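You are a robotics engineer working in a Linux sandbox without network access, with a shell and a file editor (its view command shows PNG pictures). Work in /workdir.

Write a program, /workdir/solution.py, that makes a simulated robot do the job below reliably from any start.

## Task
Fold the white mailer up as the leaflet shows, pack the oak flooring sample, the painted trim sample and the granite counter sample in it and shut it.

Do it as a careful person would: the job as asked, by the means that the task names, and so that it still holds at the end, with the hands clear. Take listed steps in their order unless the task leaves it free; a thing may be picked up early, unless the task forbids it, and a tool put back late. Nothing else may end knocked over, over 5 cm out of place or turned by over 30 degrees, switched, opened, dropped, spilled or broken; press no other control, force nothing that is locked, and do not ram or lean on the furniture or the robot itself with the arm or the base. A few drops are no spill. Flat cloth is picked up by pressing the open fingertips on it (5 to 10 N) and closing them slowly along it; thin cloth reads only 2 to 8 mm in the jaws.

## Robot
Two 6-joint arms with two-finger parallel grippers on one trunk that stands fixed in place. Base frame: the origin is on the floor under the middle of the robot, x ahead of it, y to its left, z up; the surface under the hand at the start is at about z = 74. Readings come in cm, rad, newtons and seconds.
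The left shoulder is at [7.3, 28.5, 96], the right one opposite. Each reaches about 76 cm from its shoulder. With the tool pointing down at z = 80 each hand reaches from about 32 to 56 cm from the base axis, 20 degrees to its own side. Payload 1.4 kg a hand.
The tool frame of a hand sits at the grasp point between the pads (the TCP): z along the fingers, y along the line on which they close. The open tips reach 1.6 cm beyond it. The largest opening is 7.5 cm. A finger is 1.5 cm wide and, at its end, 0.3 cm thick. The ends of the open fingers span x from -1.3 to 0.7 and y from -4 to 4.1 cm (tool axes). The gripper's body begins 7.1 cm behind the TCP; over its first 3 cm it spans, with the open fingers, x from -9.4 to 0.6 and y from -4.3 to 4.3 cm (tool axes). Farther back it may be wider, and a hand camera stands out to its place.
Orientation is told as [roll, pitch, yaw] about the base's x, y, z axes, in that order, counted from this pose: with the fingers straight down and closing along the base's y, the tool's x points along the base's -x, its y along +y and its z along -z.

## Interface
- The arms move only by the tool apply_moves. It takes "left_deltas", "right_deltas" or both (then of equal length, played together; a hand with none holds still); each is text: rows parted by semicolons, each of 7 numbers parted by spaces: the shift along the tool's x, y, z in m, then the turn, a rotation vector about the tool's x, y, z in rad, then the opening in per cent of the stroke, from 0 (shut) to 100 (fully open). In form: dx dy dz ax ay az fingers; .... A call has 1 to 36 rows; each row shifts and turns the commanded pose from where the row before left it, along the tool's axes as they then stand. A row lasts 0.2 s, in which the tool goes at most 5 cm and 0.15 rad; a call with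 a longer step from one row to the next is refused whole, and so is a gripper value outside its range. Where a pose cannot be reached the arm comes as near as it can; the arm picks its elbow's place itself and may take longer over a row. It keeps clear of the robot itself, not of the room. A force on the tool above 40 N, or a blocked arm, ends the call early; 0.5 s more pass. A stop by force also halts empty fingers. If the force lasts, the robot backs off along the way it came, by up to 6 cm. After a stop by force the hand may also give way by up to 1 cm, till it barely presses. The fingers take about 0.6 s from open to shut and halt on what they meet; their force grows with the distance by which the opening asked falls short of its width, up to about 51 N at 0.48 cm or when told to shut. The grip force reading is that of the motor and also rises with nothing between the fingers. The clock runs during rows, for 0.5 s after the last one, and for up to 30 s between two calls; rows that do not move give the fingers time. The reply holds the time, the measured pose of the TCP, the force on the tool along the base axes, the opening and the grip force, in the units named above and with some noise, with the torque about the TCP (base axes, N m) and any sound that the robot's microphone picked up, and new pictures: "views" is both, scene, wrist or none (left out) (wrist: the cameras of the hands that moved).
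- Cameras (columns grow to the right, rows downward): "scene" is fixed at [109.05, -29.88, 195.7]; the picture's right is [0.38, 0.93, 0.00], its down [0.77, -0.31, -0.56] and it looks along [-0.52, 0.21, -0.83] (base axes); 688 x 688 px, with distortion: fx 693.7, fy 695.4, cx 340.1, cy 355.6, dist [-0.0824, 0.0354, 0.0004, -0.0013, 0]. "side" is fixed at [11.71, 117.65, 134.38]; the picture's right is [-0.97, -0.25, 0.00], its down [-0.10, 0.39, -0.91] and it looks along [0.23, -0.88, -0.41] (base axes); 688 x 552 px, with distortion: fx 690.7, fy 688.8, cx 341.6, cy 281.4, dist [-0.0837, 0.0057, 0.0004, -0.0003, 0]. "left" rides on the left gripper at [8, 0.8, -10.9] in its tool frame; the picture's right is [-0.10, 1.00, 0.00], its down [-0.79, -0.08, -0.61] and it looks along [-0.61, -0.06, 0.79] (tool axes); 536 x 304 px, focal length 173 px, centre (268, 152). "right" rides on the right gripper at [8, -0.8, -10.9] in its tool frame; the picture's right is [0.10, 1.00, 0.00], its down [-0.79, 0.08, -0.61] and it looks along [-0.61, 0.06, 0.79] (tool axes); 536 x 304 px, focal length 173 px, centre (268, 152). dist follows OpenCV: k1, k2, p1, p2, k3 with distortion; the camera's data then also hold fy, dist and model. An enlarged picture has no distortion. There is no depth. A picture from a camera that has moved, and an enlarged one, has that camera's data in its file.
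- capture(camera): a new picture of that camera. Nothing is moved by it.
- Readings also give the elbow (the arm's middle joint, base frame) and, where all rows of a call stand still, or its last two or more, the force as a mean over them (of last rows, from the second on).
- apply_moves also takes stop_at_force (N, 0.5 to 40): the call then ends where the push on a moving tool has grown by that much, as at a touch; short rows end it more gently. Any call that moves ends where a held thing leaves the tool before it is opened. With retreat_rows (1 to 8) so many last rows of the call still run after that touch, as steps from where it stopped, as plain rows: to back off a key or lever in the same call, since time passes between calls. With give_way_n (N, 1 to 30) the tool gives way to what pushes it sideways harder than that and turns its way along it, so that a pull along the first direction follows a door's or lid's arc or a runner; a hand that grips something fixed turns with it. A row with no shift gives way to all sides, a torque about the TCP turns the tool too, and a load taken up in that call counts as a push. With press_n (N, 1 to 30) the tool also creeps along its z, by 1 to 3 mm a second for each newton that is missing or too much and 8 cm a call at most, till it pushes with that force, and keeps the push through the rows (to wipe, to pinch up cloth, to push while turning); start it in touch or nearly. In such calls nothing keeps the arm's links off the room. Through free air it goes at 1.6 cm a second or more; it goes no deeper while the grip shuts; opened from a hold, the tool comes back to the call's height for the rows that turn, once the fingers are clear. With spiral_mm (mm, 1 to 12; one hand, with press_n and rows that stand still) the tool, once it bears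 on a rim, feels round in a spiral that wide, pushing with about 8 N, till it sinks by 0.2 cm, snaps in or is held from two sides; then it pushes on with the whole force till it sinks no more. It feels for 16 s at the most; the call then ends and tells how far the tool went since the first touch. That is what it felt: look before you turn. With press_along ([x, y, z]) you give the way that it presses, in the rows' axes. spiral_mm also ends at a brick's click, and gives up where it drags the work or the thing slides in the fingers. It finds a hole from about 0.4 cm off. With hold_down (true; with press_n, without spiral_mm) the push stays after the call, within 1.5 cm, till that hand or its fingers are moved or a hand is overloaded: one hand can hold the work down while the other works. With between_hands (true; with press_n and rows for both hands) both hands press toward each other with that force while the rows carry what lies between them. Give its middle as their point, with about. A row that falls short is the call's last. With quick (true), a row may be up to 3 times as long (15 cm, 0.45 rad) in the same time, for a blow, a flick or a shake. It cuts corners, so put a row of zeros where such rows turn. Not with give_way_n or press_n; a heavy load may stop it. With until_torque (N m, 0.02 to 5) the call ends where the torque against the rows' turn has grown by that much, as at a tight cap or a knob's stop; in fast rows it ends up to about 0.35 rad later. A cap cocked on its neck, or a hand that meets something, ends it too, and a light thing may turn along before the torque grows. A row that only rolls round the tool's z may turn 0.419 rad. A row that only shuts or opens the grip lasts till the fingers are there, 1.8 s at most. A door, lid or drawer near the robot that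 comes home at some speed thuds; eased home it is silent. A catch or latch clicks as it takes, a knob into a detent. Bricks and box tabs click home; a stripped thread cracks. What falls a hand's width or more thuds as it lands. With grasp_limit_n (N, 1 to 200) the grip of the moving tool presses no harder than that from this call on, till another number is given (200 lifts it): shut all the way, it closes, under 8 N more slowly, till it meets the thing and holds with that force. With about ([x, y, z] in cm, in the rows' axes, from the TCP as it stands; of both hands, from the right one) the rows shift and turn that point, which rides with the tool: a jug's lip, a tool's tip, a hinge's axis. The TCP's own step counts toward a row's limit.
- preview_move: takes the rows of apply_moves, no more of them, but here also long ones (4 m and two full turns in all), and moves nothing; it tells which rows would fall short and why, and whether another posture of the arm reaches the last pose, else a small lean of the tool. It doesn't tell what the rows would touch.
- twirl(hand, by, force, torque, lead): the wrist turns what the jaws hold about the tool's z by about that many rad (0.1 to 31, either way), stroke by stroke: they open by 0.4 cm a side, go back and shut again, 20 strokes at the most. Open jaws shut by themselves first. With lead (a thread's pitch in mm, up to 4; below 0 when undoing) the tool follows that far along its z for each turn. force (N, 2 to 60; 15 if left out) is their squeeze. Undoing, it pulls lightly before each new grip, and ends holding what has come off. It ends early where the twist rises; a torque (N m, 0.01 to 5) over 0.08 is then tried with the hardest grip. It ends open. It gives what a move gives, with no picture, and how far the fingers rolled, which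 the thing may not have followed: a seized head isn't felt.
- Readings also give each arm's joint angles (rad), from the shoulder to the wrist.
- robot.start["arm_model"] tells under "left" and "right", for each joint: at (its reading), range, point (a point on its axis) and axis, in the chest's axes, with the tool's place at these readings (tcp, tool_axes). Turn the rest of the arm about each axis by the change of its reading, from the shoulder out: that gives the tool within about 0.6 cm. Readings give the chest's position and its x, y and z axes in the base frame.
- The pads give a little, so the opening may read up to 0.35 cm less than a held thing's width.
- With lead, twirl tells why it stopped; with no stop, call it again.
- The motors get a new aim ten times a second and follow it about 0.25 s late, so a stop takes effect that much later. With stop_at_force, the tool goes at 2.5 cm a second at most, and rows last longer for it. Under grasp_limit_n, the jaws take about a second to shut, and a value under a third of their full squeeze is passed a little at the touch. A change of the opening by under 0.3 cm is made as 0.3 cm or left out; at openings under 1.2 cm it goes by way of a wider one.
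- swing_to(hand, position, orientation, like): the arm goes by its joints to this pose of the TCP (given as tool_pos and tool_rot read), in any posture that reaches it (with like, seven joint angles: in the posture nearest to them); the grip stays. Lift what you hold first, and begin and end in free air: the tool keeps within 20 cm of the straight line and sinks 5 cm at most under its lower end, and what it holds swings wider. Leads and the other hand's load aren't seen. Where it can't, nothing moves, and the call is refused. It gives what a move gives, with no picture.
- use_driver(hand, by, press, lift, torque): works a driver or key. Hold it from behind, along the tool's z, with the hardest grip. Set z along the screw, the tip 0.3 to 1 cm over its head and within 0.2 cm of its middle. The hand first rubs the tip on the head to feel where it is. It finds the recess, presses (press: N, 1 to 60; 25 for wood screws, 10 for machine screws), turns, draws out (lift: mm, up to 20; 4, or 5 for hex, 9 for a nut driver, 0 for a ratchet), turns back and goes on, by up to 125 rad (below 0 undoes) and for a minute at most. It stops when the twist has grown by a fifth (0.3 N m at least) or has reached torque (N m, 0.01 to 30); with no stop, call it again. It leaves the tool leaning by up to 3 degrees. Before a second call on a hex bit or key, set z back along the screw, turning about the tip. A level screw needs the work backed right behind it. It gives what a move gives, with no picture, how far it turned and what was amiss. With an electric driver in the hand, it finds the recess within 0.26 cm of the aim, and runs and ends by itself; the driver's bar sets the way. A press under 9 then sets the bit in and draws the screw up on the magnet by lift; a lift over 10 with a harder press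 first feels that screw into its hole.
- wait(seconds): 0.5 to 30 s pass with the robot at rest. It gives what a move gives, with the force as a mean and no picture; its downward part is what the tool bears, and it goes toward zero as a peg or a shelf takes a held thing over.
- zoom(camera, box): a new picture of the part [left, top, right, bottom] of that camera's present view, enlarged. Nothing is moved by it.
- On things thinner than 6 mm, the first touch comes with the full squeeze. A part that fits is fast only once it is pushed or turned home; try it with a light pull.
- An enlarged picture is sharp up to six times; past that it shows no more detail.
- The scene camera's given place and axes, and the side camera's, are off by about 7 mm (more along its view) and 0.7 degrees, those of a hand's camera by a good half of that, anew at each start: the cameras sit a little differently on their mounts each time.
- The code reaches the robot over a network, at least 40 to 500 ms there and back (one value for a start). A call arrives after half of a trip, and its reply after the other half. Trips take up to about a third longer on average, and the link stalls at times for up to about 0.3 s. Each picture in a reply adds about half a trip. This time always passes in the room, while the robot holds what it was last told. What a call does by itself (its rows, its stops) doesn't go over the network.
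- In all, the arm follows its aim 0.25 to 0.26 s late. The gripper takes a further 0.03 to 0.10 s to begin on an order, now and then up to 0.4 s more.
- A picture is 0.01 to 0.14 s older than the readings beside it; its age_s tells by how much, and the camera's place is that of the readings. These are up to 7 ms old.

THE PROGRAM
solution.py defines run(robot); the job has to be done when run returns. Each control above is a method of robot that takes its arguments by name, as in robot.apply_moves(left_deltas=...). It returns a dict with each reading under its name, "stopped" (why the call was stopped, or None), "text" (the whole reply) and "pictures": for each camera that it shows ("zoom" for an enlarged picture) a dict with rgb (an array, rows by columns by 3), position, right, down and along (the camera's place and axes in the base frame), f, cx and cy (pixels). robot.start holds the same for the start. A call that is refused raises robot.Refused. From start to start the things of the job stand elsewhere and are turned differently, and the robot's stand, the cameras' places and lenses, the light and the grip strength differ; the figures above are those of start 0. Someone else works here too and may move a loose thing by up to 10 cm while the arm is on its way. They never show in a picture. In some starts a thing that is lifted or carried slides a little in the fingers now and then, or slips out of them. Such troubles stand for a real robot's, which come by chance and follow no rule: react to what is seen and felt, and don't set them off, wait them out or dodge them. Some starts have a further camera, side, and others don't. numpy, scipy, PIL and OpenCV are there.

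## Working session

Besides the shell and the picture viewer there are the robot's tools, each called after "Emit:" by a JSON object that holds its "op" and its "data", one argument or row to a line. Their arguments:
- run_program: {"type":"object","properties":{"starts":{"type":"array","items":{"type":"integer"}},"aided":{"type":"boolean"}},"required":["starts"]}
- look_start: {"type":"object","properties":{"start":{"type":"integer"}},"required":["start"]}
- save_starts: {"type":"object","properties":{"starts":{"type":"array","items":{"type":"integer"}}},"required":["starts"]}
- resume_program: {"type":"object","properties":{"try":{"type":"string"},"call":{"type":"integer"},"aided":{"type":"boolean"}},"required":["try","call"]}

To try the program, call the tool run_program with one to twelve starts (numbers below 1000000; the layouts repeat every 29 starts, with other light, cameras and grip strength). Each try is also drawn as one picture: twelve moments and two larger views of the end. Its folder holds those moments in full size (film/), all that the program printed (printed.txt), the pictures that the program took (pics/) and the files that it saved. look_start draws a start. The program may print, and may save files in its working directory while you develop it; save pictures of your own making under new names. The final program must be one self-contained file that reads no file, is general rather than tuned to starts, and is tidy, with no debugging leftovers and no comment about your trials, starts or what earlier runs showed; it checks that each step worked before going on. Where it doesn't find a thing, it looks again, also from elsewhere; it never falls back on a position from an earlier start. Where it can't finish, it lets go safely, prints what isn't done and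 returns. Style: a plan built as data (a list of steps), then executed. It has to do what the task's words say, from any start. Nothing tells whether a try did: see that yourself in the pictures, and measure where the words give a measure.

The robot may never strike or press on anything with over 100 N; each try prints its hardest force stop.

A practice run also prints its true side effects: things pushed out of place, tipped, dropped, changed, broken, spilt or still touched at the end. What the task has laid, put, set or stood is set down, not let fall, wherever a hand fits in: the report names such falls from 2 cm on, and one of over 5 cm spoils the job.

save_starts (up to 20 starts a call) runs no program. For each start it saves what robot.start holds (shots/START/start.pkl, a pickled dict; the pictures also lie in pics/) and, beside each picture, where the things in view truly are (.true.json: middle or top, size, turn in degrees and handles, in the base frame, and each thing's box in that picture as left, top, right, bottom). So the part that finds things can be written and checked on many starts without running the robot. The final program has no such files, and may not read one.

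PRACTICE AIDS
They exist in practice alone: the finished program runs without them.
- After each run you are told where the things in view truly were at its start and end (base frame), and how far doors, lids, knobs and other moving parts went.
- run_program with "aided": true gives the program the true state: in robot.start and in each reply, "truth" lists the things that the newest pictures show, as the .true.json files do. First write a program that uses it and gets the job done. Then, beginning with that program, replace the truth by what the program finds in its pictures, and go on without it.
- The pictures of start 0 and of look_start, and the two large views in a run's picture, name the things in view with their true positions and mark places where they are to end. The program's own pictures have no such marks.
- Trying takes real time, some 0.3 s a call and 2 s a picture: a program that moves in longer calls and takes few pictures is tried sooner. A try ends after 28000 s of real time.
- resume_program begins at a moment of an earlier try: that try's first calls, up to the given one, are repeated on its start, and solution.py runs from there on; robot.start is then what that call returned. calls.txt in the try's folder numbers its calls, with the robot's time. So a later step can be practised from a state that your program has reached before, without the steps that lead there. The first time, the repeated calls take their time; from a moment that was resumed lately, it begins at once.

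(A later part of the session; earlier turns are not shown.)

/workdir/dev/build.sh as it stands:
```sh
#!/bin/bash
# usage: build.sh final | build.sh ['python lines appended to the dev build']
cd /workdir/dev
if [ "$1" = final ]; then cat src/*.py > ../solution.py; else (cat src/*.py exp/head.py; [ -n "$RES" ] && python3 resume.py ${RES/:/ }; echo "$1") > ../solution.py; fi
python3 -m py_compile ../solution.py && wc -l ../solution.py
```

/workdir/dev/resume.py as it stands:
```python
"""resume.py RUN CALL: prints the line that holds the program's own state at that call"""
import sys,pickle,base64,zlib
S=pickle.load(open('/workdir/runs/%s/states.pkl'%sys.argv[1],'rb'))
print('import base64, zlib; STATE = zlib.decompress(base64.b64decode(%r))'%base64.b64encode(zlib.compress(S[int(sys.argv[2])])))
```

```bash
cd /workdir/dev; sed -n 80,112p src/50_steps.py; grep -n "def flap_key" -A12 src/50_steps.py; sed -n 470,536p src/50_steps.py; cat src/60_plan.py
```

```text
        def by_edge(beyond, **more):
            return self.key(side, edge - beyond * turn[:, 2], turn, 4.5, **more)

        rise, turn = max(self.eyes.inner_rise(side), 33), tool(0, 0, 90 - HANDLE)
        edge = vec(2, 16.9 + 6.9 * cos(rise), 0.3 + 6.9 * sin(rise))
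        self.arrive(side, by_edge(3), 11)
        self.move(side, by_edge(-1.6, pace=1.6), self.flap_key(side, HANDLE, 3.2, 4.5, pace=1),
                  *[self.flap_key(side, HANDLE, 2.4, 0)] * 3, self.flap_key(side, HANDLE, 2.4, 0, push=-2 * Z), grasp_limit_n=60)
        require(self.arms[side].gap > 0.12, "the inner wall is not in the jaws")

    def crease_front_wall(self):
        """Tips the floor forward by a side flap, so that the table bends the front wall."""
        side = SIDES[self.attempt % 4 < 2]
        self.lift_inner_wall(side)
        self.lay_out_blank()
        self.take_inner_wall(side)
        self.travel({-side: self.rest_key(-side)})
        most = 49.4 - placed((0, 18.5 * side), self.eyes.place)[0]
        keys = [self.flap_key(side, HANDLE, 2.4, 0, pitch, min(most, 3 * sin(2 * pitch) + 33 * (1 - cos(pitch))), push=-3 * Z, pace=1.8)
                for pitch in np.linspace(0, 72, 13)]
        ending = [self.flap_key(side, *point, 0, 0.7) for point in ((42, 2.4, 0), (42, 2.4, 3), (42, 2.4, 3), (50, 9.5, 3))]
        self.move(side, *keys, *keys[-1:] * 7, *keys[::-1], *ending)
        self.eyes.expect_at(self.eyes.place + (0.7, 0, 0))
        self.look(side, front_wall=(27, 14), wall_top=(12, 8), inner_wall=(28, 13))
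        require(self.eyes.angle("front wall") > 20, "the front wall stays down")

    def wall_key(self, side, height, gap, **more):
        """The key with the jaws over the front wall's top edge, which leans out a little to let the inner walls pass."""
        return self.key(side, (-5.5, 5.3, height), about(Y, -1) @ tool(-90, 41), gap, **more)

    def stand_front_wall(self):
        """Bends the front wall well past upright with the near finger's pad, so that it stays standing."""
        def key(angle, shift=(0, 0, 0), force=3, pace=1.4):
73:    def flap_key(self, side, angle, along, gap, pitch=0, slide=0, **more):
74-        """The key with the jaws on an inner wall that stands at an angle, with the floor tipped about its front crease."""
75-        tip, hinge = about(Y, -pitch), vec(-5.4, 0, 0.15)
76-        at = vec(2, 16.9 + along * cos(angle), 0.4 + along * sin(angle))
77-        return self.key(side, hinge + tip @ (at - hinge) + slide * X, tip @ tool(0, 0, 90 - angle), gap, **more)
78-
79-    def take_inner_wall(self, side):
80-        def by_edge(beyond, **more):
81-            return self.key(side, edge - beyond * turn[:, 2], turn, 4.5, **more)
82-
83-        rise, turn = max(self.eyes.inner_rise(side), 33), tool(0, 0, 90 - HANDLE)
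84-        edge = vec(2, 16.9 + 6.9 * cos(rise), 0.3 + 6.9 * sin(rise))
85-        self.arrive(side, by_edge(3), 11)
    def lid_key(self, tilt, roll, lean, gap=FULL_GAP, **more):
        """The key with the back finger on the lid's outside."""
        turn = tool(-78, lean) @ about(Z, roll)
        return self.key(LEFT, self.on_lid(tilt, 0, -3.3, 5.3) + 0.15 * Z - 0.55 * turn[:, 0], turn, gap, 1, **more)

    def lower_lid(self):
        """Brings the lid down with one finger on its back, while the other steers the tuck in behind the front wall."""
        def straddle(tilt, bend, down=3.3, y=5.3, slack=0, **more):
            ends = self.on_lid(tilt, bend, -3.3, y), self.on_lid(tilt, bend, down, y)
            fingers, span = tool(-78, 70)[:, 2], ends[0] - ends[1]
            span = span - Y * (span @ fingers) / fingers[1]
            turn = np.column_stack([cross(unit(span), fingers), unit(span), fingers])
            gap = min(FULL_GAP, np.linalg.norm(span) + 0.35 + slack)
            return self.key(LEFT, sum(ends) / 2 - (0.55 + slack / 2) * turn[:, 0], turn, gap, **more)

        watching = max(self.wing_key(RIGHT, 30, 14, 6), self.watch_key(RIGHT), key=lambda key: min(0, self.ease(RIGHT, key)))
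        self.reach({LEFT: straddle(self.lid_tilt(), self.eyes.angle("tuck"), y=13, slack=2), RIGHT: watching}, 9)
        tilt, bend = self.lid_tilt(), self.eyes.angle("tuck")
        self.move(LEFT, straddle(tilt, bend, slack=2, pace=2), straddle(tilt, bend))
        path = [(max(goal, tilt + goal / 8), *rest) for goal, *rest in (
            (12, 100), (24, 110), (36, 116), (46, 120, 3.2), (56, 122, 3), (64, 122, 2.7))]
        force, stages = 4.5 - max(0, tilt) / 15, [path[:2], path[2:4], path[4:]]
        for _ in range(6):
            keys = [straddle(*point, pace=1, push=force * vec(-0.25, 0, -1)) for point in stages[0]]
            self.move(LEFT, *keys)
            lag = self.arms[LEFT].pose()[0][2] - keys[-1].position[2]
            self.expect(LEFT, lid=(stages[0][-1][0], 7), tuck=(stages[0][-1][1], 10))
            self.eyes.look()
            force = np.clip(force + 1.5 * lag, min(force, 2), 10)
            stages = stages[1:] if lag < 0.7 else [stages[0][-1:]] + stages[1:]
            if not stages:
                break
        down = dict(pace=0.8, push=-force * Z)
        self.move(LEFT, straddle(71, 114, 2.2, **down), self.lid_key(76, 10, 66, 5.5, **down),
                  self.lid_key(83, -5, 58, **down), self.lid_key(90, -10, 45, **down))

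    def shut_lid(self):
        """Presses the lid home and lets it go slowly: only the tuck's friction holds it, and a jerk would throw it up."""
        if self.lid_tilt() < 62:
            self.lower_lid()
        else:
            self.reach({LEFT: self.lid_key(50, -10, 45)}, 14)
            self.move(LEFT, self.lid_key(90, -10, 45, pace=1))
        self.move(LEFT, *(self.lid_key(90, -10, 45, push=-force * Z) for force in (*[12] * 15, *np.linspace(12, 0, 18))),
                  self.lid_key(76, -10, 45, pace=0.08), self.key(LEFT, (-3, 8, 14), tool(-78, 45), FULL_GAP, pace=1.5))
        self.expect(LEFT, lid=(75, 22), tuck=(75, 22))
        self.rest(14)
        self.look()
        require(self.lid_tilt() > 82 and self.eyes.angle("tuck") > 72, "the lid springs up")

    def back_off(self, give_up=False):
        """Takes the hands that hold nothing, or both, away from the work, and sees how things stand."""
        self.put_back()
        if give_up:
            self.release(*SIDES)
        for side, arm in self.arms.items():
            if not self.holding(side, self.holds.get(side, "nothing")):
                self.holds.pop(side, None)
                if arm.key.position[2] < TABLE + 22:
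                    back, free = 4 * Z - 5 * arm.key.turn[:, 2], arm.key._replace(push=np.zeros(3))
                    ways = (away for away in (back, back * (0, 1, 1) + 2 * X, back / 2)
                            if self.rig.allows(side, free._replace(position=arm.pose()[0] + away)))
                    self.let_go(side, min(FULL_GAP, arm.gap + (0.8 if arm.gap > 4 else 2.5)), next(ways, np.zeros(3)))
        if not (give_up or self.eyes.look() or self.holds):
            self.locate()


# ---------------------------------------------------------------- the plan

Step = namedtuple("Step", "what action arguments tries", defaults=[(), 4])

PLAN = [
    Step("find the mailer and the samples", Job.choose_places, tries=2),
    Step("make room for the folding", Job.make_room, tries=6),
    Step("lay out the blank", Job.lay_out_blank, (1,)),
    Step("crease the left back ear", Job.fold_back_ear, (LEFT,), 8),
    Step("crease the left inner wall", Job.lift_inner_wall, (LEFT,), 8),
    Step("crease the right back ear", Job.fold_back_ear, (RIGHT,), 8),
    Step("crease the right inner wall", Job.lift_inner_wall, (RIGHT,), 8),
    Step("stand the front wall up", Job.stand_front_wall, tries=6),
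    Step("fold the right front ear in", Job.fold_front_ear, (RIGHT,)),
    Step("fold the left front ear in", Job.fold_front_ear, (LEFT,)),
    Step("raise the back wall", Job.raise_back_wall),
    Step("roll the left side over and lock it", Job.lock_side, (LEFT,)),
    Step("roll the right side over and lock it", Job.lock_side, (RIGHT,)),
    Step("stand the box free", Job.place_box, (1,)),
    *(Step("pack the " + name, Job.pack, (name,), 6) for name in SAMPLES),
    Step("fold the tuck", Job.fold_tuck),
    Step("fold the wings", Job.fold_wings),
    Step("shut the lid", Job.shut_lid),
]


def perform(job, step, troubles):
    """Tries a step till its check holds; gives what was last amiss, or None."""
    for job.attempt in range(step.tries):
        try:
            if job.attempt:
                job.back_off()
            return step.action(job, *step.arguments)
        except troubles as trouble:
            amiss = str(trouble)
    return amiss


def run(robot):
    job, troubles = Job(robot), (Trouble, robot.Refused)
    for number, step in enumerate(PLAN):
        amiss = perform(job, step, troubles)
        if amiss:
            perform(job, Step("let go", Job.back_off, (True,), 2), troubles)
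            print("Could not %s: %s. Not done: %s." % (step.what, amiss, "; ".join(left.what for left in PLAN[number:])))
            return
    print("The mailer is folded, packed and shut.")
```

```bash
cd /workdir/dev; ./build.sh final
```

```text
1959 ../solution.py
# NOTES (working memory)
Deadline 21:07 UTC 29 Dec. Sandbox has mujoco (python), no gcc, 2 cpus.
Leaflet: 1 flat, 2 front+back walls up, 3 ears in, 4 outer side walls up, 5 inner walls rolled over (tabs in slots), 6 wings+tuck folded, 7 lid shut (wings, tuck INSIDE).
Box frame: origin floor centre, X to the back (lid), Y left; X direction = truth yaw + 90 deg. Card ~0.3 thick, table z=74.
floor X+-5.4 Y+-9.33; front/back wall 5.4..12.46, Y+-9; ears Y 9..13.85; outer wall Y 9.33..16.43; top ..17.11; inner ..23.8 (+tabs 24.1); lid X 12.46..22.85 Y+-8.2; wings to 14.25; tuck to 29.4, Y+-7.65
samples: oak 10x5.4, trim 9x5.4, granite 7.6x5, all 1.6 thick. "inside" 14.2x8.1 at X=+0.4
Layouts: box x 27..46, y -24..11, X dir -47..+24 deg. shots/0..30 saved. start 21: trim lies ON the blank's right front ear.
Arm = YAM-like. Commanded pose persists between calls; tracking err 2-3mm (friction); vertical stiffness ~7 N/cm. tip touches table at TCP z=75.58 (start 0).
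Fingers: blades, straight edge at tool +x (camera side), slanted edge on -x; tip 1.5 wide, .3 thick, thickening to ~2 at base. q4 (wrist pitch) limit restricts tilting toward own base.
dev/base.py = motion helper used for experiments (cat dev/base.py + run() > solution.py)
REAL SIM IS SLOW: ~8 s real per sim s + ~4.5 min overhead per run. log to log.txt not print (reply echoes prints). dev/last.sh shows log+montage (pics/m.png)
Friction-lift of flat flap edge w/ fingertip works up to ~20deg w/ 4-8N preload (lateral arm stiffness ~2.7N/cm, deadband .5cm), then slips; crease elastic at <=8deg, k~0.8 Ncm/deg per 10.5cm. Holding with 12N slid at ~9N push.
Starts in one run_program call run IN PARALLEL (>=4). Reply costs ~1.5k tokens per start. dev/lg.sh RUN shows log; dev/mont.py RUN 'pattern' cols width -> pics/m.png
Friction lift WORKS with open jaws, INNER pad face of outer finger, tool tilt 10deg toward flap, N=7.5N radial + 2.5N tangential, hold hand ~22N (ear to 83deg, inner wall to 68). Outer face of closed fingers slipped at 22deg.
Crease set: 83->40, 68->33, 22->8.5, 6->0.4; peak moment at ~15deg then softens. When a row is 'out of reach' the commanded pose resets (must resync).
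Run 009: ear set: 70->33,118->59,154->78,172->92 (1s), 172 held +5s ->103 (CREEP). inner wall 154/top 26 -> 82/10 (inner yields first, top little). Over-bend by pushing with closed tip along arc r=3.6..5 works.
Single-point hold: blank PIVOTS if push line misses the hold point (start 24).
data: runs/009_start3/prev.pkl (previews), runs/009_start10/pics.pkl (hand cam pics), runs/009_*/log.pkl (cmd vs readings)
```

```bash
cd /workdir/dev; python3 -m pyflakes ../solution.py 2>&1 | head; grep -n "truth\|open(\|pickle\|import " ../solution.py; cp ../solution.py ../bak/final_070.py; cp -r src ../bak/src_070
```

```text
python3.13: No module named pyflakes
7:import re
8:from collections import namedtuple
9:from copy import copy
11:import cv2
12:import numpy as np
13:from scipy.spatial.transform import Rotation
```

Emit:
{"op": "run_program", "data": {
  "starts": [208,209,210,211,212,213,214,215,216,217,218,219],
  "aided": false
}}

```text
start 208: the program ran to its end; ended at 762 s after 468 calls; force stops 0; side effects: none; picture: runs/070_start208/film.png
truly, at the start (base frame, cm): white mailer middle [41.1, -4.9, 74.1], turned -109.0 degrees; oak flooring sample middle [59.5, 29.6, 74.8], turned 101.0 degrees; white mailer inside top [41.5, -5.0, 74.3], turned -109.0 degrees; painted trim sample middle [56.8, -31.6, 74.8], turned 44.0 degrees; granite counter sample middle [40.5, -33.6, 74.8], turned 28.0 degrees; white mailer right inner wall middle [34.4, -24.4, 74.1], turned to 0.0 degrees (shut 90.0, open 0.0); white mailer right wall top middle [35.6, -20.8, 74.1], turned to 0.0 degrees (shut 90.0, open 0.0); white mailer right outer wall middle [36.9, -17.1, 74.1], turned to -0.0 degrees (shut 90.0, open 0.0); white mailer front wall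 middle [32.7, -2.0, 74.1], turned to -0.0 degrees (shut 90.0, open 0.0); white mailer left front ear middle [36.5, 8.7, 74.1], turned to -0.0 degrees (shut 90.0, open 0.0); white mailer right back ear middle [45.7, -18.6, 74.1], turned to 0.0 degrees (shut 90.0, open 0.0); white mailer right front ear middle [29.1, -12.8, 74.1], turned to -0.0 degrees (shut 90.0, open 0.0); white mailer left outer wall middle [45.4, 7.3, 74.1], turned to -0.0 degrees (shut 90.0, open 0.0); white mailer right lid wing middle [54.3, -20.9, 74.1], turned to 0.0 degrees (shut 90.0, open 0.0); white mailer left wall top middle [46.6, 10.9, 74.1], turned to 0.0 degrees (shut 90.0, open 0.0); white mailer back wall middle [49.6, -7.9, 74.1], turned to -0.0 degrees (shut 90.0, open 0.0)
truly, at the end (base frame, cm): white mailer middle [38.4, -0.1, 74.1], turned -89.0 degrees; oak flooring sample middle [39.3, -3.2, 75.1], turned 90.0 degrees; white mailer inside top [38.8, -0.1, 74.3], turned -89.0 degrees; painted trim sample middle [40.2, 0.9, 76.7], turned 91.0 degrees; granite counter sample middle [38.8, 0.7, 78.3], turned 93.0 degrees; white mailer left wall top middle [38.2, 8.9, 81.3], turned to 90.1 degrees (shut 90.0, open 0.0); white mailer right wall top middle [38.5, -9.1, 81.3], turned to 88.0 degrees (shut 90.0, open 0.0); white mailer left lid wing middle [37.8, 8.0, 80.0], turned to 92.6 degrees (shut 90.0, open 0.0); white mailer left front ear middle [35.2, 8.9, 77.6], turned to 89.5 degrees (shut 90.0, open 0.0); white mailer right front ear middle [35.5, -9.2, 77.6], turned to 89.5 degrees (shut 90.0, open 0.0); white mailer left outer wall middle [38.2, 9.3, 77.7], turned to 89.6 degrees (shut 90.0, open 0.0); white mailer right lid wing middle [38.1, -8.0, 80.0], turned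 to 95.9 degrees (shut 90.0, open 0.0); white mailer right outer wall middle [38.5, -9.4, 77.7], turned to 89.6 degrees (shut 90.0, open 0.0); white mailer left inner wall middle [38.2, 8.5, 77.8], turned to 89.4 degrees (shut 90.0, open 0.0); white mailer right inner wall middle [38.5, -8.7, 77.8], turned to 91.4 degrees (shut 90.0, open 0.0); white mailer left back ear middle [41.1, 9.0, 77.5], turned to 89.5 degrees (shut 90.0, open 0.0)
truly, parts that move: white mailer right inner wall turns from 90 (shut) to 0 (open) degrees: 0 at the start, 0 to 130.7 on the way, 91.4 at the end; white mailer right wall top turns from 90 (shut) to 0 (open) degrees: 0 at the start, 0 to 89.7 on the way, 88 at the end; white mailer right outer wall turns from 90 (shut) to 0 (open) degrees: -0 at the start, -3.8 to 90.4 on the way, 89.6 at the end; white mailer front wall turns from 90 (shut) to 0 (open) degrees: -0 at the start, -0 to 159.2 on the way, 89.5 at the end; white mailer left front ear turns from 90 (shut) to 0 (open) degrees: -0 at the start, -71.2 to 90 on the way, 89.5 at the end; white mailer right back ear turns from 90 (shut) to 0 (open) degrees: 0 at the start, 0 to 91.2 on the way, 89.5 at the end; white mailer right front ear turns from 90 (shut) to 0 (open) degrees: -0 at the start, -71.2 to 90 on the way, 89.5 at the end; white mailer left outer wall turns from 90 (shut) to 0 (open) degrees: -0 at the start, -0 to 90.3 on the way, 89.6 at the end
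Could not shut the lid: the lid springs up. Not done: shut the lid.

start 209: the program ran to its end; ended at 516 s after 361 calls; force stops 0; side effects: none; picture: runs/070_start209/film.png
truly, at the start (base frame, cm): white mailer middle [46.6, -1.5, 74.1], turned -125.0 degrees; oak flooring sample middle [53.6, 33.5, 74.8], turned -72.0 degrees; white mailer inside top [46.9, -1.7, 74.3], turned -125.0 degrees; painted trim sample middle [53.8, -38.3, 74.8], turned 93.0 degrees; granite counter sample middle [33.0, -34.3, 74.8], turned -163.0 degrees; white mailer right inner wall middle [34.9, -18.4, 74.1], turned to 0.0 degrees (shut 90.0, open 0.0); white mailer right wall top middle [37.0, -15.3, 74.1], turned to 0.0 degrees (shut 90.0, open 0.0); white mailer front wall middle [39.3, 3.6, 74.1], turned to 0.0 degrees (shut 90.0, open 0.0); white mailer right outer wall middle [39.3, -12.1, 74.1], turned to -0.0 degrees (shut 90.0, open 0.0); white mailer left front ear middle [45.9, 12.9, 74.1], turned to -0.0 degrees (shut 90.0, open 0.0); white mailer right back ear middle [47.4, -15.9, 74.1], turned to 0.0 degrees (shut 90.0, open 0.0); white mailer right front ear middle [32.9, -5.8, 74.1], turned to -0.0 degrees (shut 90.0, open 0.0); white mailer right lid wing middle [55.0, -20.5, 74.1], turned to 0.0 degrees (shut 90.0, open 0.0); white mailer left outer wall middle [54.0, 9.1, 74.1], turned to -0.0 degrees (shut 90.0, open 0.0); white mailer left wall top middle [56.2, 12.3, 74.1], turned to 0.0 degrees (shut 90.0, open 0.0); white mailer back wall middle [54.0, -6.6, 74.1], turned to -0.0 degrees (shut 90.0, open 0.0)
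truly, at the end (base frame, cm): white mailer middle [37.8, 0.2, 74.1], turned -94.0 degrees; oak flooring sample middle [37.4, 1.6, 75.1], turned -82.0 degrees; white mailer inside top [38.2, 0.2, 74.3], turned -94.0 degrees; painted trim sample middle [38.4, -0.1, 76.7], turned -93.0 degrees; granite counter sample middle [38.4, -0.4, 78.3], turned -92.0 degrees; white mailer right wall top middle [37.2, -8.8, 81.3], turned to 90.0 degrees (shut 90.0, open 0.0); white mailer left wall top middle [38.4, 9.2, 81.3], turned to 86.2 degrees (shut 90.0, open 0.0); white mailer left front ear middle [35.3, 9.4, 77.6], turned to 89.5 degrees (shut 90.0, open 0.0); white mailer right front ear middle [34.2, -8.6, 77.6], turned to 89.5 degrees (shut 90.0, open 0.0); white mailer right outer wall middle [37.2, -9.2, 77.7], turned to 89.6 degrees (shut 90.0, open 0.0); white mailer left outer wall middle [38.4, 9.5, 77.7], turned to 89.6 degrees (shut 90.0, open 0.0); white mailer left inner wall middle [38.3, 8.8, 77.8], turned to 93.2 degrees (shut 90.0, open 0.0); white mailer right inner wall middle [37.2, -8.4, 77.8], turned to 89.5 degrees (shut 90.0, open 0.0); white mailer left lid wing middle [38.5, 8.2, 78.4], turned to 92.3 degrees (shut 90.0, open 0.0); white mailer right lid wing middle [37.5, -7.8, 78.4], turned to 94.3 degrees (shut 90.0, open 0.0); white mailer right back ear middle [40.1, -9.0, 77.5], turned to 89.5 degrees (shut 90.0, open 0.0)
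truly, parts that move: white mailer right inner wall turns from 90 (shut) to 0 (open) degrees: 0 at the start, 0 to 129.5 on the way, 89.5 at the end; white mailer right wall top turns from 90 (shut) to 0 (open) degrees: 0 at the start, 0 to 91.2 on the way, 90 at the end; white mailer front wall turns from 90 (shut) to 0 (open) degrees: 0 at the start, 0 to 159.8 on the way, 89.3 at the end; white mailer right outer wall turns from 90 (shut) to 0 (open) degrees: -0 at the start, -1.9 to 90.4 on the way, 89.6 at the end; white mailer left front ear turns from 90 (shut) to 0 (open) degrees: -0 at the start, -73.4 to 90 on the way, 89.5 at the end; white mailer right back ear turns from 90 (shut) to 0 (open) degrees: 0 at the start, 0 to 91.2 on the way, 89.5 at the end; white mailer right front ear turns from 90 (shut) to 0 (open) degrees: -0 at the start, -73.4 to 90 on the way, 89.5 at the end; white mailer right lid wing turns from 90 (shut) to 0 (open) degrees: 0 at the start, -1.3 to 172 on the way, 94.3 at the end
The mailer is folded, packed and shut.

start 210: the program ran to its end; ended at 638 s after 384 calls; force stops 0; side effects: none; picture: runs/070_start210/film.png
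truly, at the start (base frame, cm): white mailer middle [36.2, -7.3, 74.1], turned -95.0 degrees; oak flooring sample middle [52.5, 18.7, 74.8], turned -169.0 degrees; white mailer inside top [36.6, -7.4, 74.3], turned -95.0 degrees; painted trim sample middle [49.7, -33.7, 74.8], turned -134.0 degrees; granite counter sample middle [33.1, -37.6, 74.8], turned 133.0 degrees; white mailer left front ear middle [28.5, 4.8, 74.1], turned to -0.0 degrees (shut 90.0, open 0.0); white mailer front wall middle [27.3, -6.5, 74.1], turned to 0.0 degrees (shut 90.0, open 0.0); white mailer left outer wall middle [37.4, 5.5, 74.1], turned to -0.0 degrees (shut 90.0, open 0.0); white mailer left wall top middle [37.8, 9.4, 74.1], turned to 0.0 degrees (shut 90.0, open 0.0); white mailer left inner wall middle [38.2, 13.2, 74.1], turned to 0.0 degrees (shut 90.0, open 0.0); white mailer left back ear middle [46.1, 3.2, 74.1], turned to 0.0 degrees (shut 90.0, open 0.0); white mailer right inner wall middle [34.3, -27.9, 74.1], turned to 0.0 degrees (shut 90.0, open 0.0); white mailer right front ear middle [26.4, -17.8, 74.1], turned to -0.0 degrees (shut 90.0, open 0.0); white mailer back wall middle [45.1, -8.2, 74.1], turned to -0.0 degrees (shut 90.0, open 0.0); white mailer right wall top middle [34.6, -24.0, 74.1], turned to 0.0 degrees (shut 90.0, open 0.0); white mailer right outer wall middle [35.0, -20.2, 74.1], turned to -0.0 degrees (shut 90.0, open 0.0)
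truly, at the end (base frame, cm): white mailer middle [37.9, -0.6, 74.1], turned -96.0 degrees; oak flooring sample middle [39.1, -0.4, 75.1], turned 84.0 degrees; white mailer inside top [38.3, -0.7, 74.3], turned -96.0 degrees; painted trim sample middle [38.4, -0.8, 76.7], turned -96.0 degrees; granite counter sample middle [38.1, -1.2, 78.3], turned -93.0 degrees; white mailer left wall top middle [38.8, 8.3, 81.3], turned to 89.5 degrees (shut 90.0, open 0.0); white mailer right wall top middle [37.0, -9.6, 81.3], turned to 88.9 degrees (shut 90.0, open 0.0); white mailer left front ear middle [35.7, 8.6, 77.6], turned to 89.5 degrees (shut 90.0, open 0.0); white mailer right front ear middle [33.9, -9.3, 77.6], turned to 89.5 degrees (shut 90.0, open 0.0); white mailer left outer wall middle [38.8, 8.7, 77.7], turned to 89.6 degrees (shut 90.0, open 0.0); white mailer right outer wall middle [36.9, -9.9, 77.7], turned to 89.6 degrees (shut 90.0, open 0.0); white mailer left inner wall middle [38.7, 8.0, 77.8], turned to 89.9 degrees (shut 90.0, open 0.0); white mailer right inner wall middle [37.0, -9.2, 77.8], turned to 90.5 degrees (shut 90.0, open 0.0); white mailer left lid wing middle [38.9, 7.5, 78.4], turned to 90.7 degrees (shut 90.0, open 0.0); white mailer right lid wing middle [37.3, -8.6, 78.4], turned to 93.8 degrees (shut 90.0, open 0.0); white mailer right back ear middle [39.9, -9.9, 77.5], turned to 89.5 degrees (shut 90.0, open 0.0)
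truly, parts that move: white mailer left front ear turns from 90 (shut) to 0 (open) degrees: -0 at the start, -71.9 to 90 on the way, 89.5 at the end; white mailer front wall turns from 90 (shut) to 0 (open) degrees: 0 at the start, 0 to 159.4 on the way, 89.3 at the end; white mailer left outer wall turns from 90 (shut) to 0 (open) degrees: -0 at the start, -0 to 90.3 on the way, 89.6 at the end; white mailer left wall top turns from 90 (shut) to 0 (open) degrees: 0 at the start, 0 to 99.3 on the way, 89.5 at the end; white mailer left inner wall turns from 90 (shut) to 0 (open) degrees: 0 at the start, 0 to 105.1 on the way, 89.9 at the end; white mailer left back ear turns from 90 (shut) to 0 (open) degrees: 0 at the start, 0 to 90.6 on the way, 89.5 at the end; white mailer right inner wall turns from 90 (shut) to 0 (open) degrees: 0 at the start, 0 to 108.9 on the way, 90.5 at the end; white mailer right front ear turns from 90 (shut) to 0 (open) degrees: -0 at the start, -71.9 to 90 on the way, 89.5 at the end
The mailer is folded, packed and shut.

start 211: the program ran to its end; ended at 643 s after 367 calls; force stops 0; side effects: none; picture: runs/070_start211/film.png
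truly, at the start (base frame, cm): white mailer middle [27.7, 2.4, 74.1], turned -118.0 degrees; oak flooring sample middle [26.4, 42.6, 74.8], turned 142.0 degrees; white mailer inside top [28.1, 2.2, 74.3], turned -118.0 degrees; painted trim sample middle [42.1, -40.4, 74.8], turned -79.0 degrees; granite counter sample middle [26.7, -29.1, 74.8], turned 31.0 degrees; white mailer right back ear middle [30.1, -11.8, 74.1], turned to 0.0 degrees (shut 90.0, open 0.0); white mailer front wall middle [19.9, 6.6, 74.1], turned to 0.0 degrees (shut 90.0, open 0.0); white mailer right lid wing middle [38.2, -15.5, 74.1], turned to 0.0 degrees (shut 90.0, open 0.0); white mailer right wall top middle [19.8, -12.5, 74.1], turned to 0.0 degrees (shut 90.0, open 0.0); white mailer right outer wall middle [21.7, -9.0, 74.1], turned to -0.0 degrees (shut 90.0, open 0.0); white mailer left front ear middle [25.3, 16.6, 74.1], turned to -0.0 degrees (shut 90.0, open 0.0); white mailer left outer wall middle [33.8, 13.7, 74.1], turned to -0.0 degrees (shut 90.0, open 0.0); white mailer right inner wall middle [18.0, -15.8, 74.1], turned to 0.0 degrees (shut 90.0, open 0.0); white mailer back wall middle [35.6, -1.9, 74.1], turned to -0.0 degrees (shut 90.0, open 0.0); white mailer left wall top middle [35.6, 17.2, 74.1], turned to 0.0 degrees (shut 90.0, open 0.0); white mailer left back ear middle [40.9, 8.3, 74.1], turned to 0.0 degrees (shut 90.0, open 0.0)
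truly, at the end (base frame, cm): white mailer middle [38.6, -0.3, 74.1], turned -92.0 degrees; oak flooring sample middle [39.5, 0.1, 75.1], turned 86.0 degrees; white mailer inside top [39.0, -0.3, 74.3], turned -92.0 degrees; painted trim sample middle [39.2, -0.1, 76.7], turned 89.0 degrees; granite counter sample middle [39.3, -1.1, 78.3], turned 88.0 degrees; white mailer right wall top middle [38.4, -9.3, 81.3], turned to 89.5 degrees (shut 90.0, open 0.0); white mailer left wall top middle [38.9, 8.7, 81.3], turned to 89.4 degrees (shut 90.0, open 0.0); white mailer right front ear middle [35.3, -9.2, 77.6], turned to 89.5 degrees (shut 90.0, open 0.0); white mailer left front ear middle [35.8, 8.8, 77.6], turned to 89.5 degrees (shut 90.0, open 0.0); white mailer right outer wall middle [38.3, -9.6, 77.7], turned to 89.6 degrees (shut 90.0, open 0.0); white mailer left outer wall middle [38.9, 9.1, 77.7], turned to 89.6 degrees (shut 90.0, open 0.0); white mailer right inner wall middle [38.4, -8.9, 77.8], turned to 89.9 degrees (shut 90.0, open 0.0); white mailer right lid wing middle [38.6, -8.3, 78.4], turned to 93.1 degrees (shut 90.0, open 0.0); white mailer left inner wall middle [38.9, 8.4, 77.8], turned to 90.0 degrees (shut 90.0, open 0.0); white mailer right back ear middle [41.3, -9.4, 77.5], turned to 89.5 degrees (shut 90.0, open 0.0); white mailer left lid wing middle [39.0, 7.7, 78.4], turned to 94.4 degrees (shut 90.0, open 0.0)
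truly, parts that move: white mailer right back ear turns from 90 (shut) to 0 (open) degrees: 0 at the start, 0 to 92.2 on the way, 89.5 at the end; white mailer front wall turns from 90 (shut) to 0 (open) degrees: 0 at the start, 0 to 158.9 on the way, 89.3 at the end; white mailer right lid wing turns from 90 (shut) to 0 (open) degrees: 0 at the start, -1.3 to 172 on the way, 93.1 at the end; white mailer right wall top turns from 90 (shut) to 0 (open) degrees: 0 at the start, 0 to 93.3 on the way, 89.5 at the end; white mailer right outer wall turns from 90 (shut) to 0 (open) degrees: -0 at the start, -4.2 to 90.3 on the way, 89.6 at the end; white mailer left front ear turns from 90 (shut) to 0 (open) degrees: -0 at the start, -70.3 to 91.7 on the way, 89.5 at the end; white mailer left outer wall turns from 90 (shut) to 0 (open) degrees: -0 at the start, -0 to 90.4 on the way, 89.6 at the end; white mailer right inner wall turns from 90 (shut) to 0 (open) degrees: 0 at the start, 0 to 109 on the way, 89.9 at the end
The mailer is folded, packed and shut.

start 212: the program ran to its end; ended at 530 s after 388 calls; force stops 0; side effects: none; picture: runs/070_start212/film.png
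truly, at the start (base frame, cm): white mailer middle [42.3, -3.1, 74.1], turned -82.0 degrees; oak flooring sample middle [51.7, 42.6, 74.8], turned 155.0 degrees; white mailer inside top [42.7, -3.1, 74.3], turned -82.0 degrees; painted trim sample middle [63.4, -22.9, 74.8], turned -78.0 degrees; granite counter sample middle [66.3, -35.2, 74.8], turned -69.0 degrees; white mailer left front ear middle [32.0, 7.0, 74.1], turned to -0.0 degrees (shut 90.0, open 0.0); white mailer left wall top middle [40.0, 13.5, 74.1], turned to 0.0 degrees (shut 90.0, open 0.0); white mailer left inner wall middle [39.5, 17.3, 74.1], turned to 0.0 degrees (shut 90.0, open 0.0); white mailer left outer wall middle [40.6, 9.7, 74.1], turned to -0.0 degrees (shut 90.0, open 0.0); white mailer front wall middle [33.4, -4.3, 74.1], turned to -0.0 degrees (shut 90.0, open 0.0); white mailer left back ear middle [49.5, 9.3, 74.1], turned to 0.0 degrees (shut 90.0, open 0.0); white mailer back wall middle [51.2, -1.9, 74.1], turned to -0.0 degrees (shut 90.0, open 0.0); white mailer left lid wing middle [58.4, 10.0, 74.1], turned to 0.0 degrees (shut 90.0, open 0.0); white mailer right front ear middle [35.1, -15.6, 74.1], turned to -0.0 degrees (shut 90.0, open 0.0); white mailer right outer wall middle [44.0, -15.9, 74.1], turned to -0.0 degrees (shut 90.0, open 0.0); white mailer lid middle [59.9, -0.8, 74.1], turned to -0.0 degrees (shut 90.0, open 0.0)
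truly, at the end (base frame, cm): white mailer middle [37.0, 1.5, 74.1], turned -98.0 degrees; oak flooring sample middle [38.5, 1.8, 75.1], turned 83.0 degrees; white mailer inside top [37.4, 1.4, 74.3], turned -98.0 degrees; painted trim sample middle [38.3, 1.5, 76.7], turned 84.0 degrees; granite counter sample middle [38.1, 0.6, 78.3], turned 85.0 degrees; white mailer right wall top middle [35.7, -7.4, 81.2], turned to 90.9 degrees (shut 90.0, open 0.0); white mailer right outer wall middle [35.7, -7.8, 77.7], turned to 89.6 degrees (shut 90.0, open 0.0); white mailer left front ear middle [35.3, 10.8, 77.6], turned to 89.5 degrees (shut 90.0, open 0.0); white mailer left wall top middle [38.3, 10.4, 81.3], turned to 86.4 degrees (shut 90.0, open 0.0); white mailer right front ear middle [32.7, -7.0, 77.6], turned to 89.5 degrees (shut 90.0, open 0.0); white mailer right inner wall middle [35.8, -7.1, 77.7], turned to 88.6 degrees (shut 90.0, open 0.0); white mailer right back ear middle [38.6, -7.9, 77.5], turned to 89.5 degrees (shut 90.0, open 0.0); white mailer right lid wing middle [36.1, -6.4, 78.4], turned to 94.7 degrees (shut 90.0, open 0.0); white mailer left outer wall middle [38.4, 10.7, 77.7], turned to 89.6 degrees (shut 90.0, open 0.0); white mailer left inner wall middle [38.3, 10.0, 77.8], turned to 93.0 degrees (shut 90.0, open 0.0); white mailer left lid wing middle [38.4, 9.5, 78.4], turned to 91.1 degrees (shut 90.0, open 0.0)
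truly, parts that move: white mailer left front ear turns from 90 (shut) to 0 (open) degrees: -0 at the start, -71.2 to 90 on the way, 89.5 at the end; white mailer left wall top turns from 90 (shut) to 0 (open) degrees: 0 at the start, 0 to 87.9 on the way, 86.4 at the end; white mailer left inner wall turns from 90 (shut) to 0 (open) degrees: 0 at the start, 0 to 133.8 on the way, 93 at the end; white mailer left outer wall turns from 90 (shut) to 0 (open) degrees: -0 at the start, -0 to 90.4 on the way, 89.6 at the end; white mailer front wall turns from 90 (shut) to 0 (open) degrees: -0 at the start, -0 to 159.2 on the way, 89.3 at the end; white mailer left back ear turns from 90 (shut) to 0 (open) degrees: 0 at the start, 0 to 90.6 on the way, 89.5 at the end; white mailer back wall turns from 90 (shut) to 0 (open) degrees: -0 at the start, -0.2 to 91.1 on the way, 91 at the end; white mailer left lid wing turns from 90 (shut) to 0 (open) degrees: 0 at the start, -1.4 to 172 on the way, 91.1 at the end
The mailer is folded, packed and shut.

start 213: the program ran to its end; ended at 601 s after 379 calls; force stops 0; side effects: none; picture: runs/070_start213/film.png
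truly, at the start (base frame, cm): white mailer middle [38.4, -13.7, 74.1], turned -88.0 degrees; oak flooring sample middle [52.5, 15.7, 74.8], turned -78.0 degrees; white mailer inside top [38.8, -13.7, 74.3], turned -88.0 degrees; painted trim sample middle [54.6, -34.8, 74.8], turned -42.0 degrees; granite counter sample middle [47.5, -46.1, 74.8], turned 2.0 degrees; white mailer left front ear middle [29.3, -2.6, 74.1], turned to -0.0 degrees (shut 90.0, open 0.0); white mailer left wall top middle [37.9, 3.1, 74.1], turned to 0.0 degrees (shut 90.0, open 0.0); white mailer left inner wall middle [37.8, 6.9, 74.1], turned to 0.0 degrees (shut 90.0, open 0.0); white mailer left outer wall middle [38.0, -0.8, 74.1], turned to -0.0 degrees (shut 90.0, open 0.0); white mailer front wall middle [29.5, -13.9, 74.1], turned to 0.0 degrees (shut 90.0, open 0.0); white mailer right front ear middle [30.0, -25.3, 74.1], turned to -0.0 degrees (shut 90.0, open 0.0); white mailer left back ear middle [46.9, -2.0, 74.1], turned to 0.0 degrees (shut 90.0, open 0.0); white mailer right wall top middle [38.9, -30.5, 74.1], turned to 0.0 degrees (shut 90.0, open 0.0); white mailer right outer wall middle [38.8, -26.6, 74.1], turned to -0.0 degrees (shut 90.0, open 0.0); white mailer right inner wall middle [39.0, -34.3, 74.1], turned to 0.0 degrees (shut 90.0, open 0.0); white mailer back wall middle [47.4, -13.4, 74.1], turned to -0.0 degrees (shut 90.0, open 0.0)
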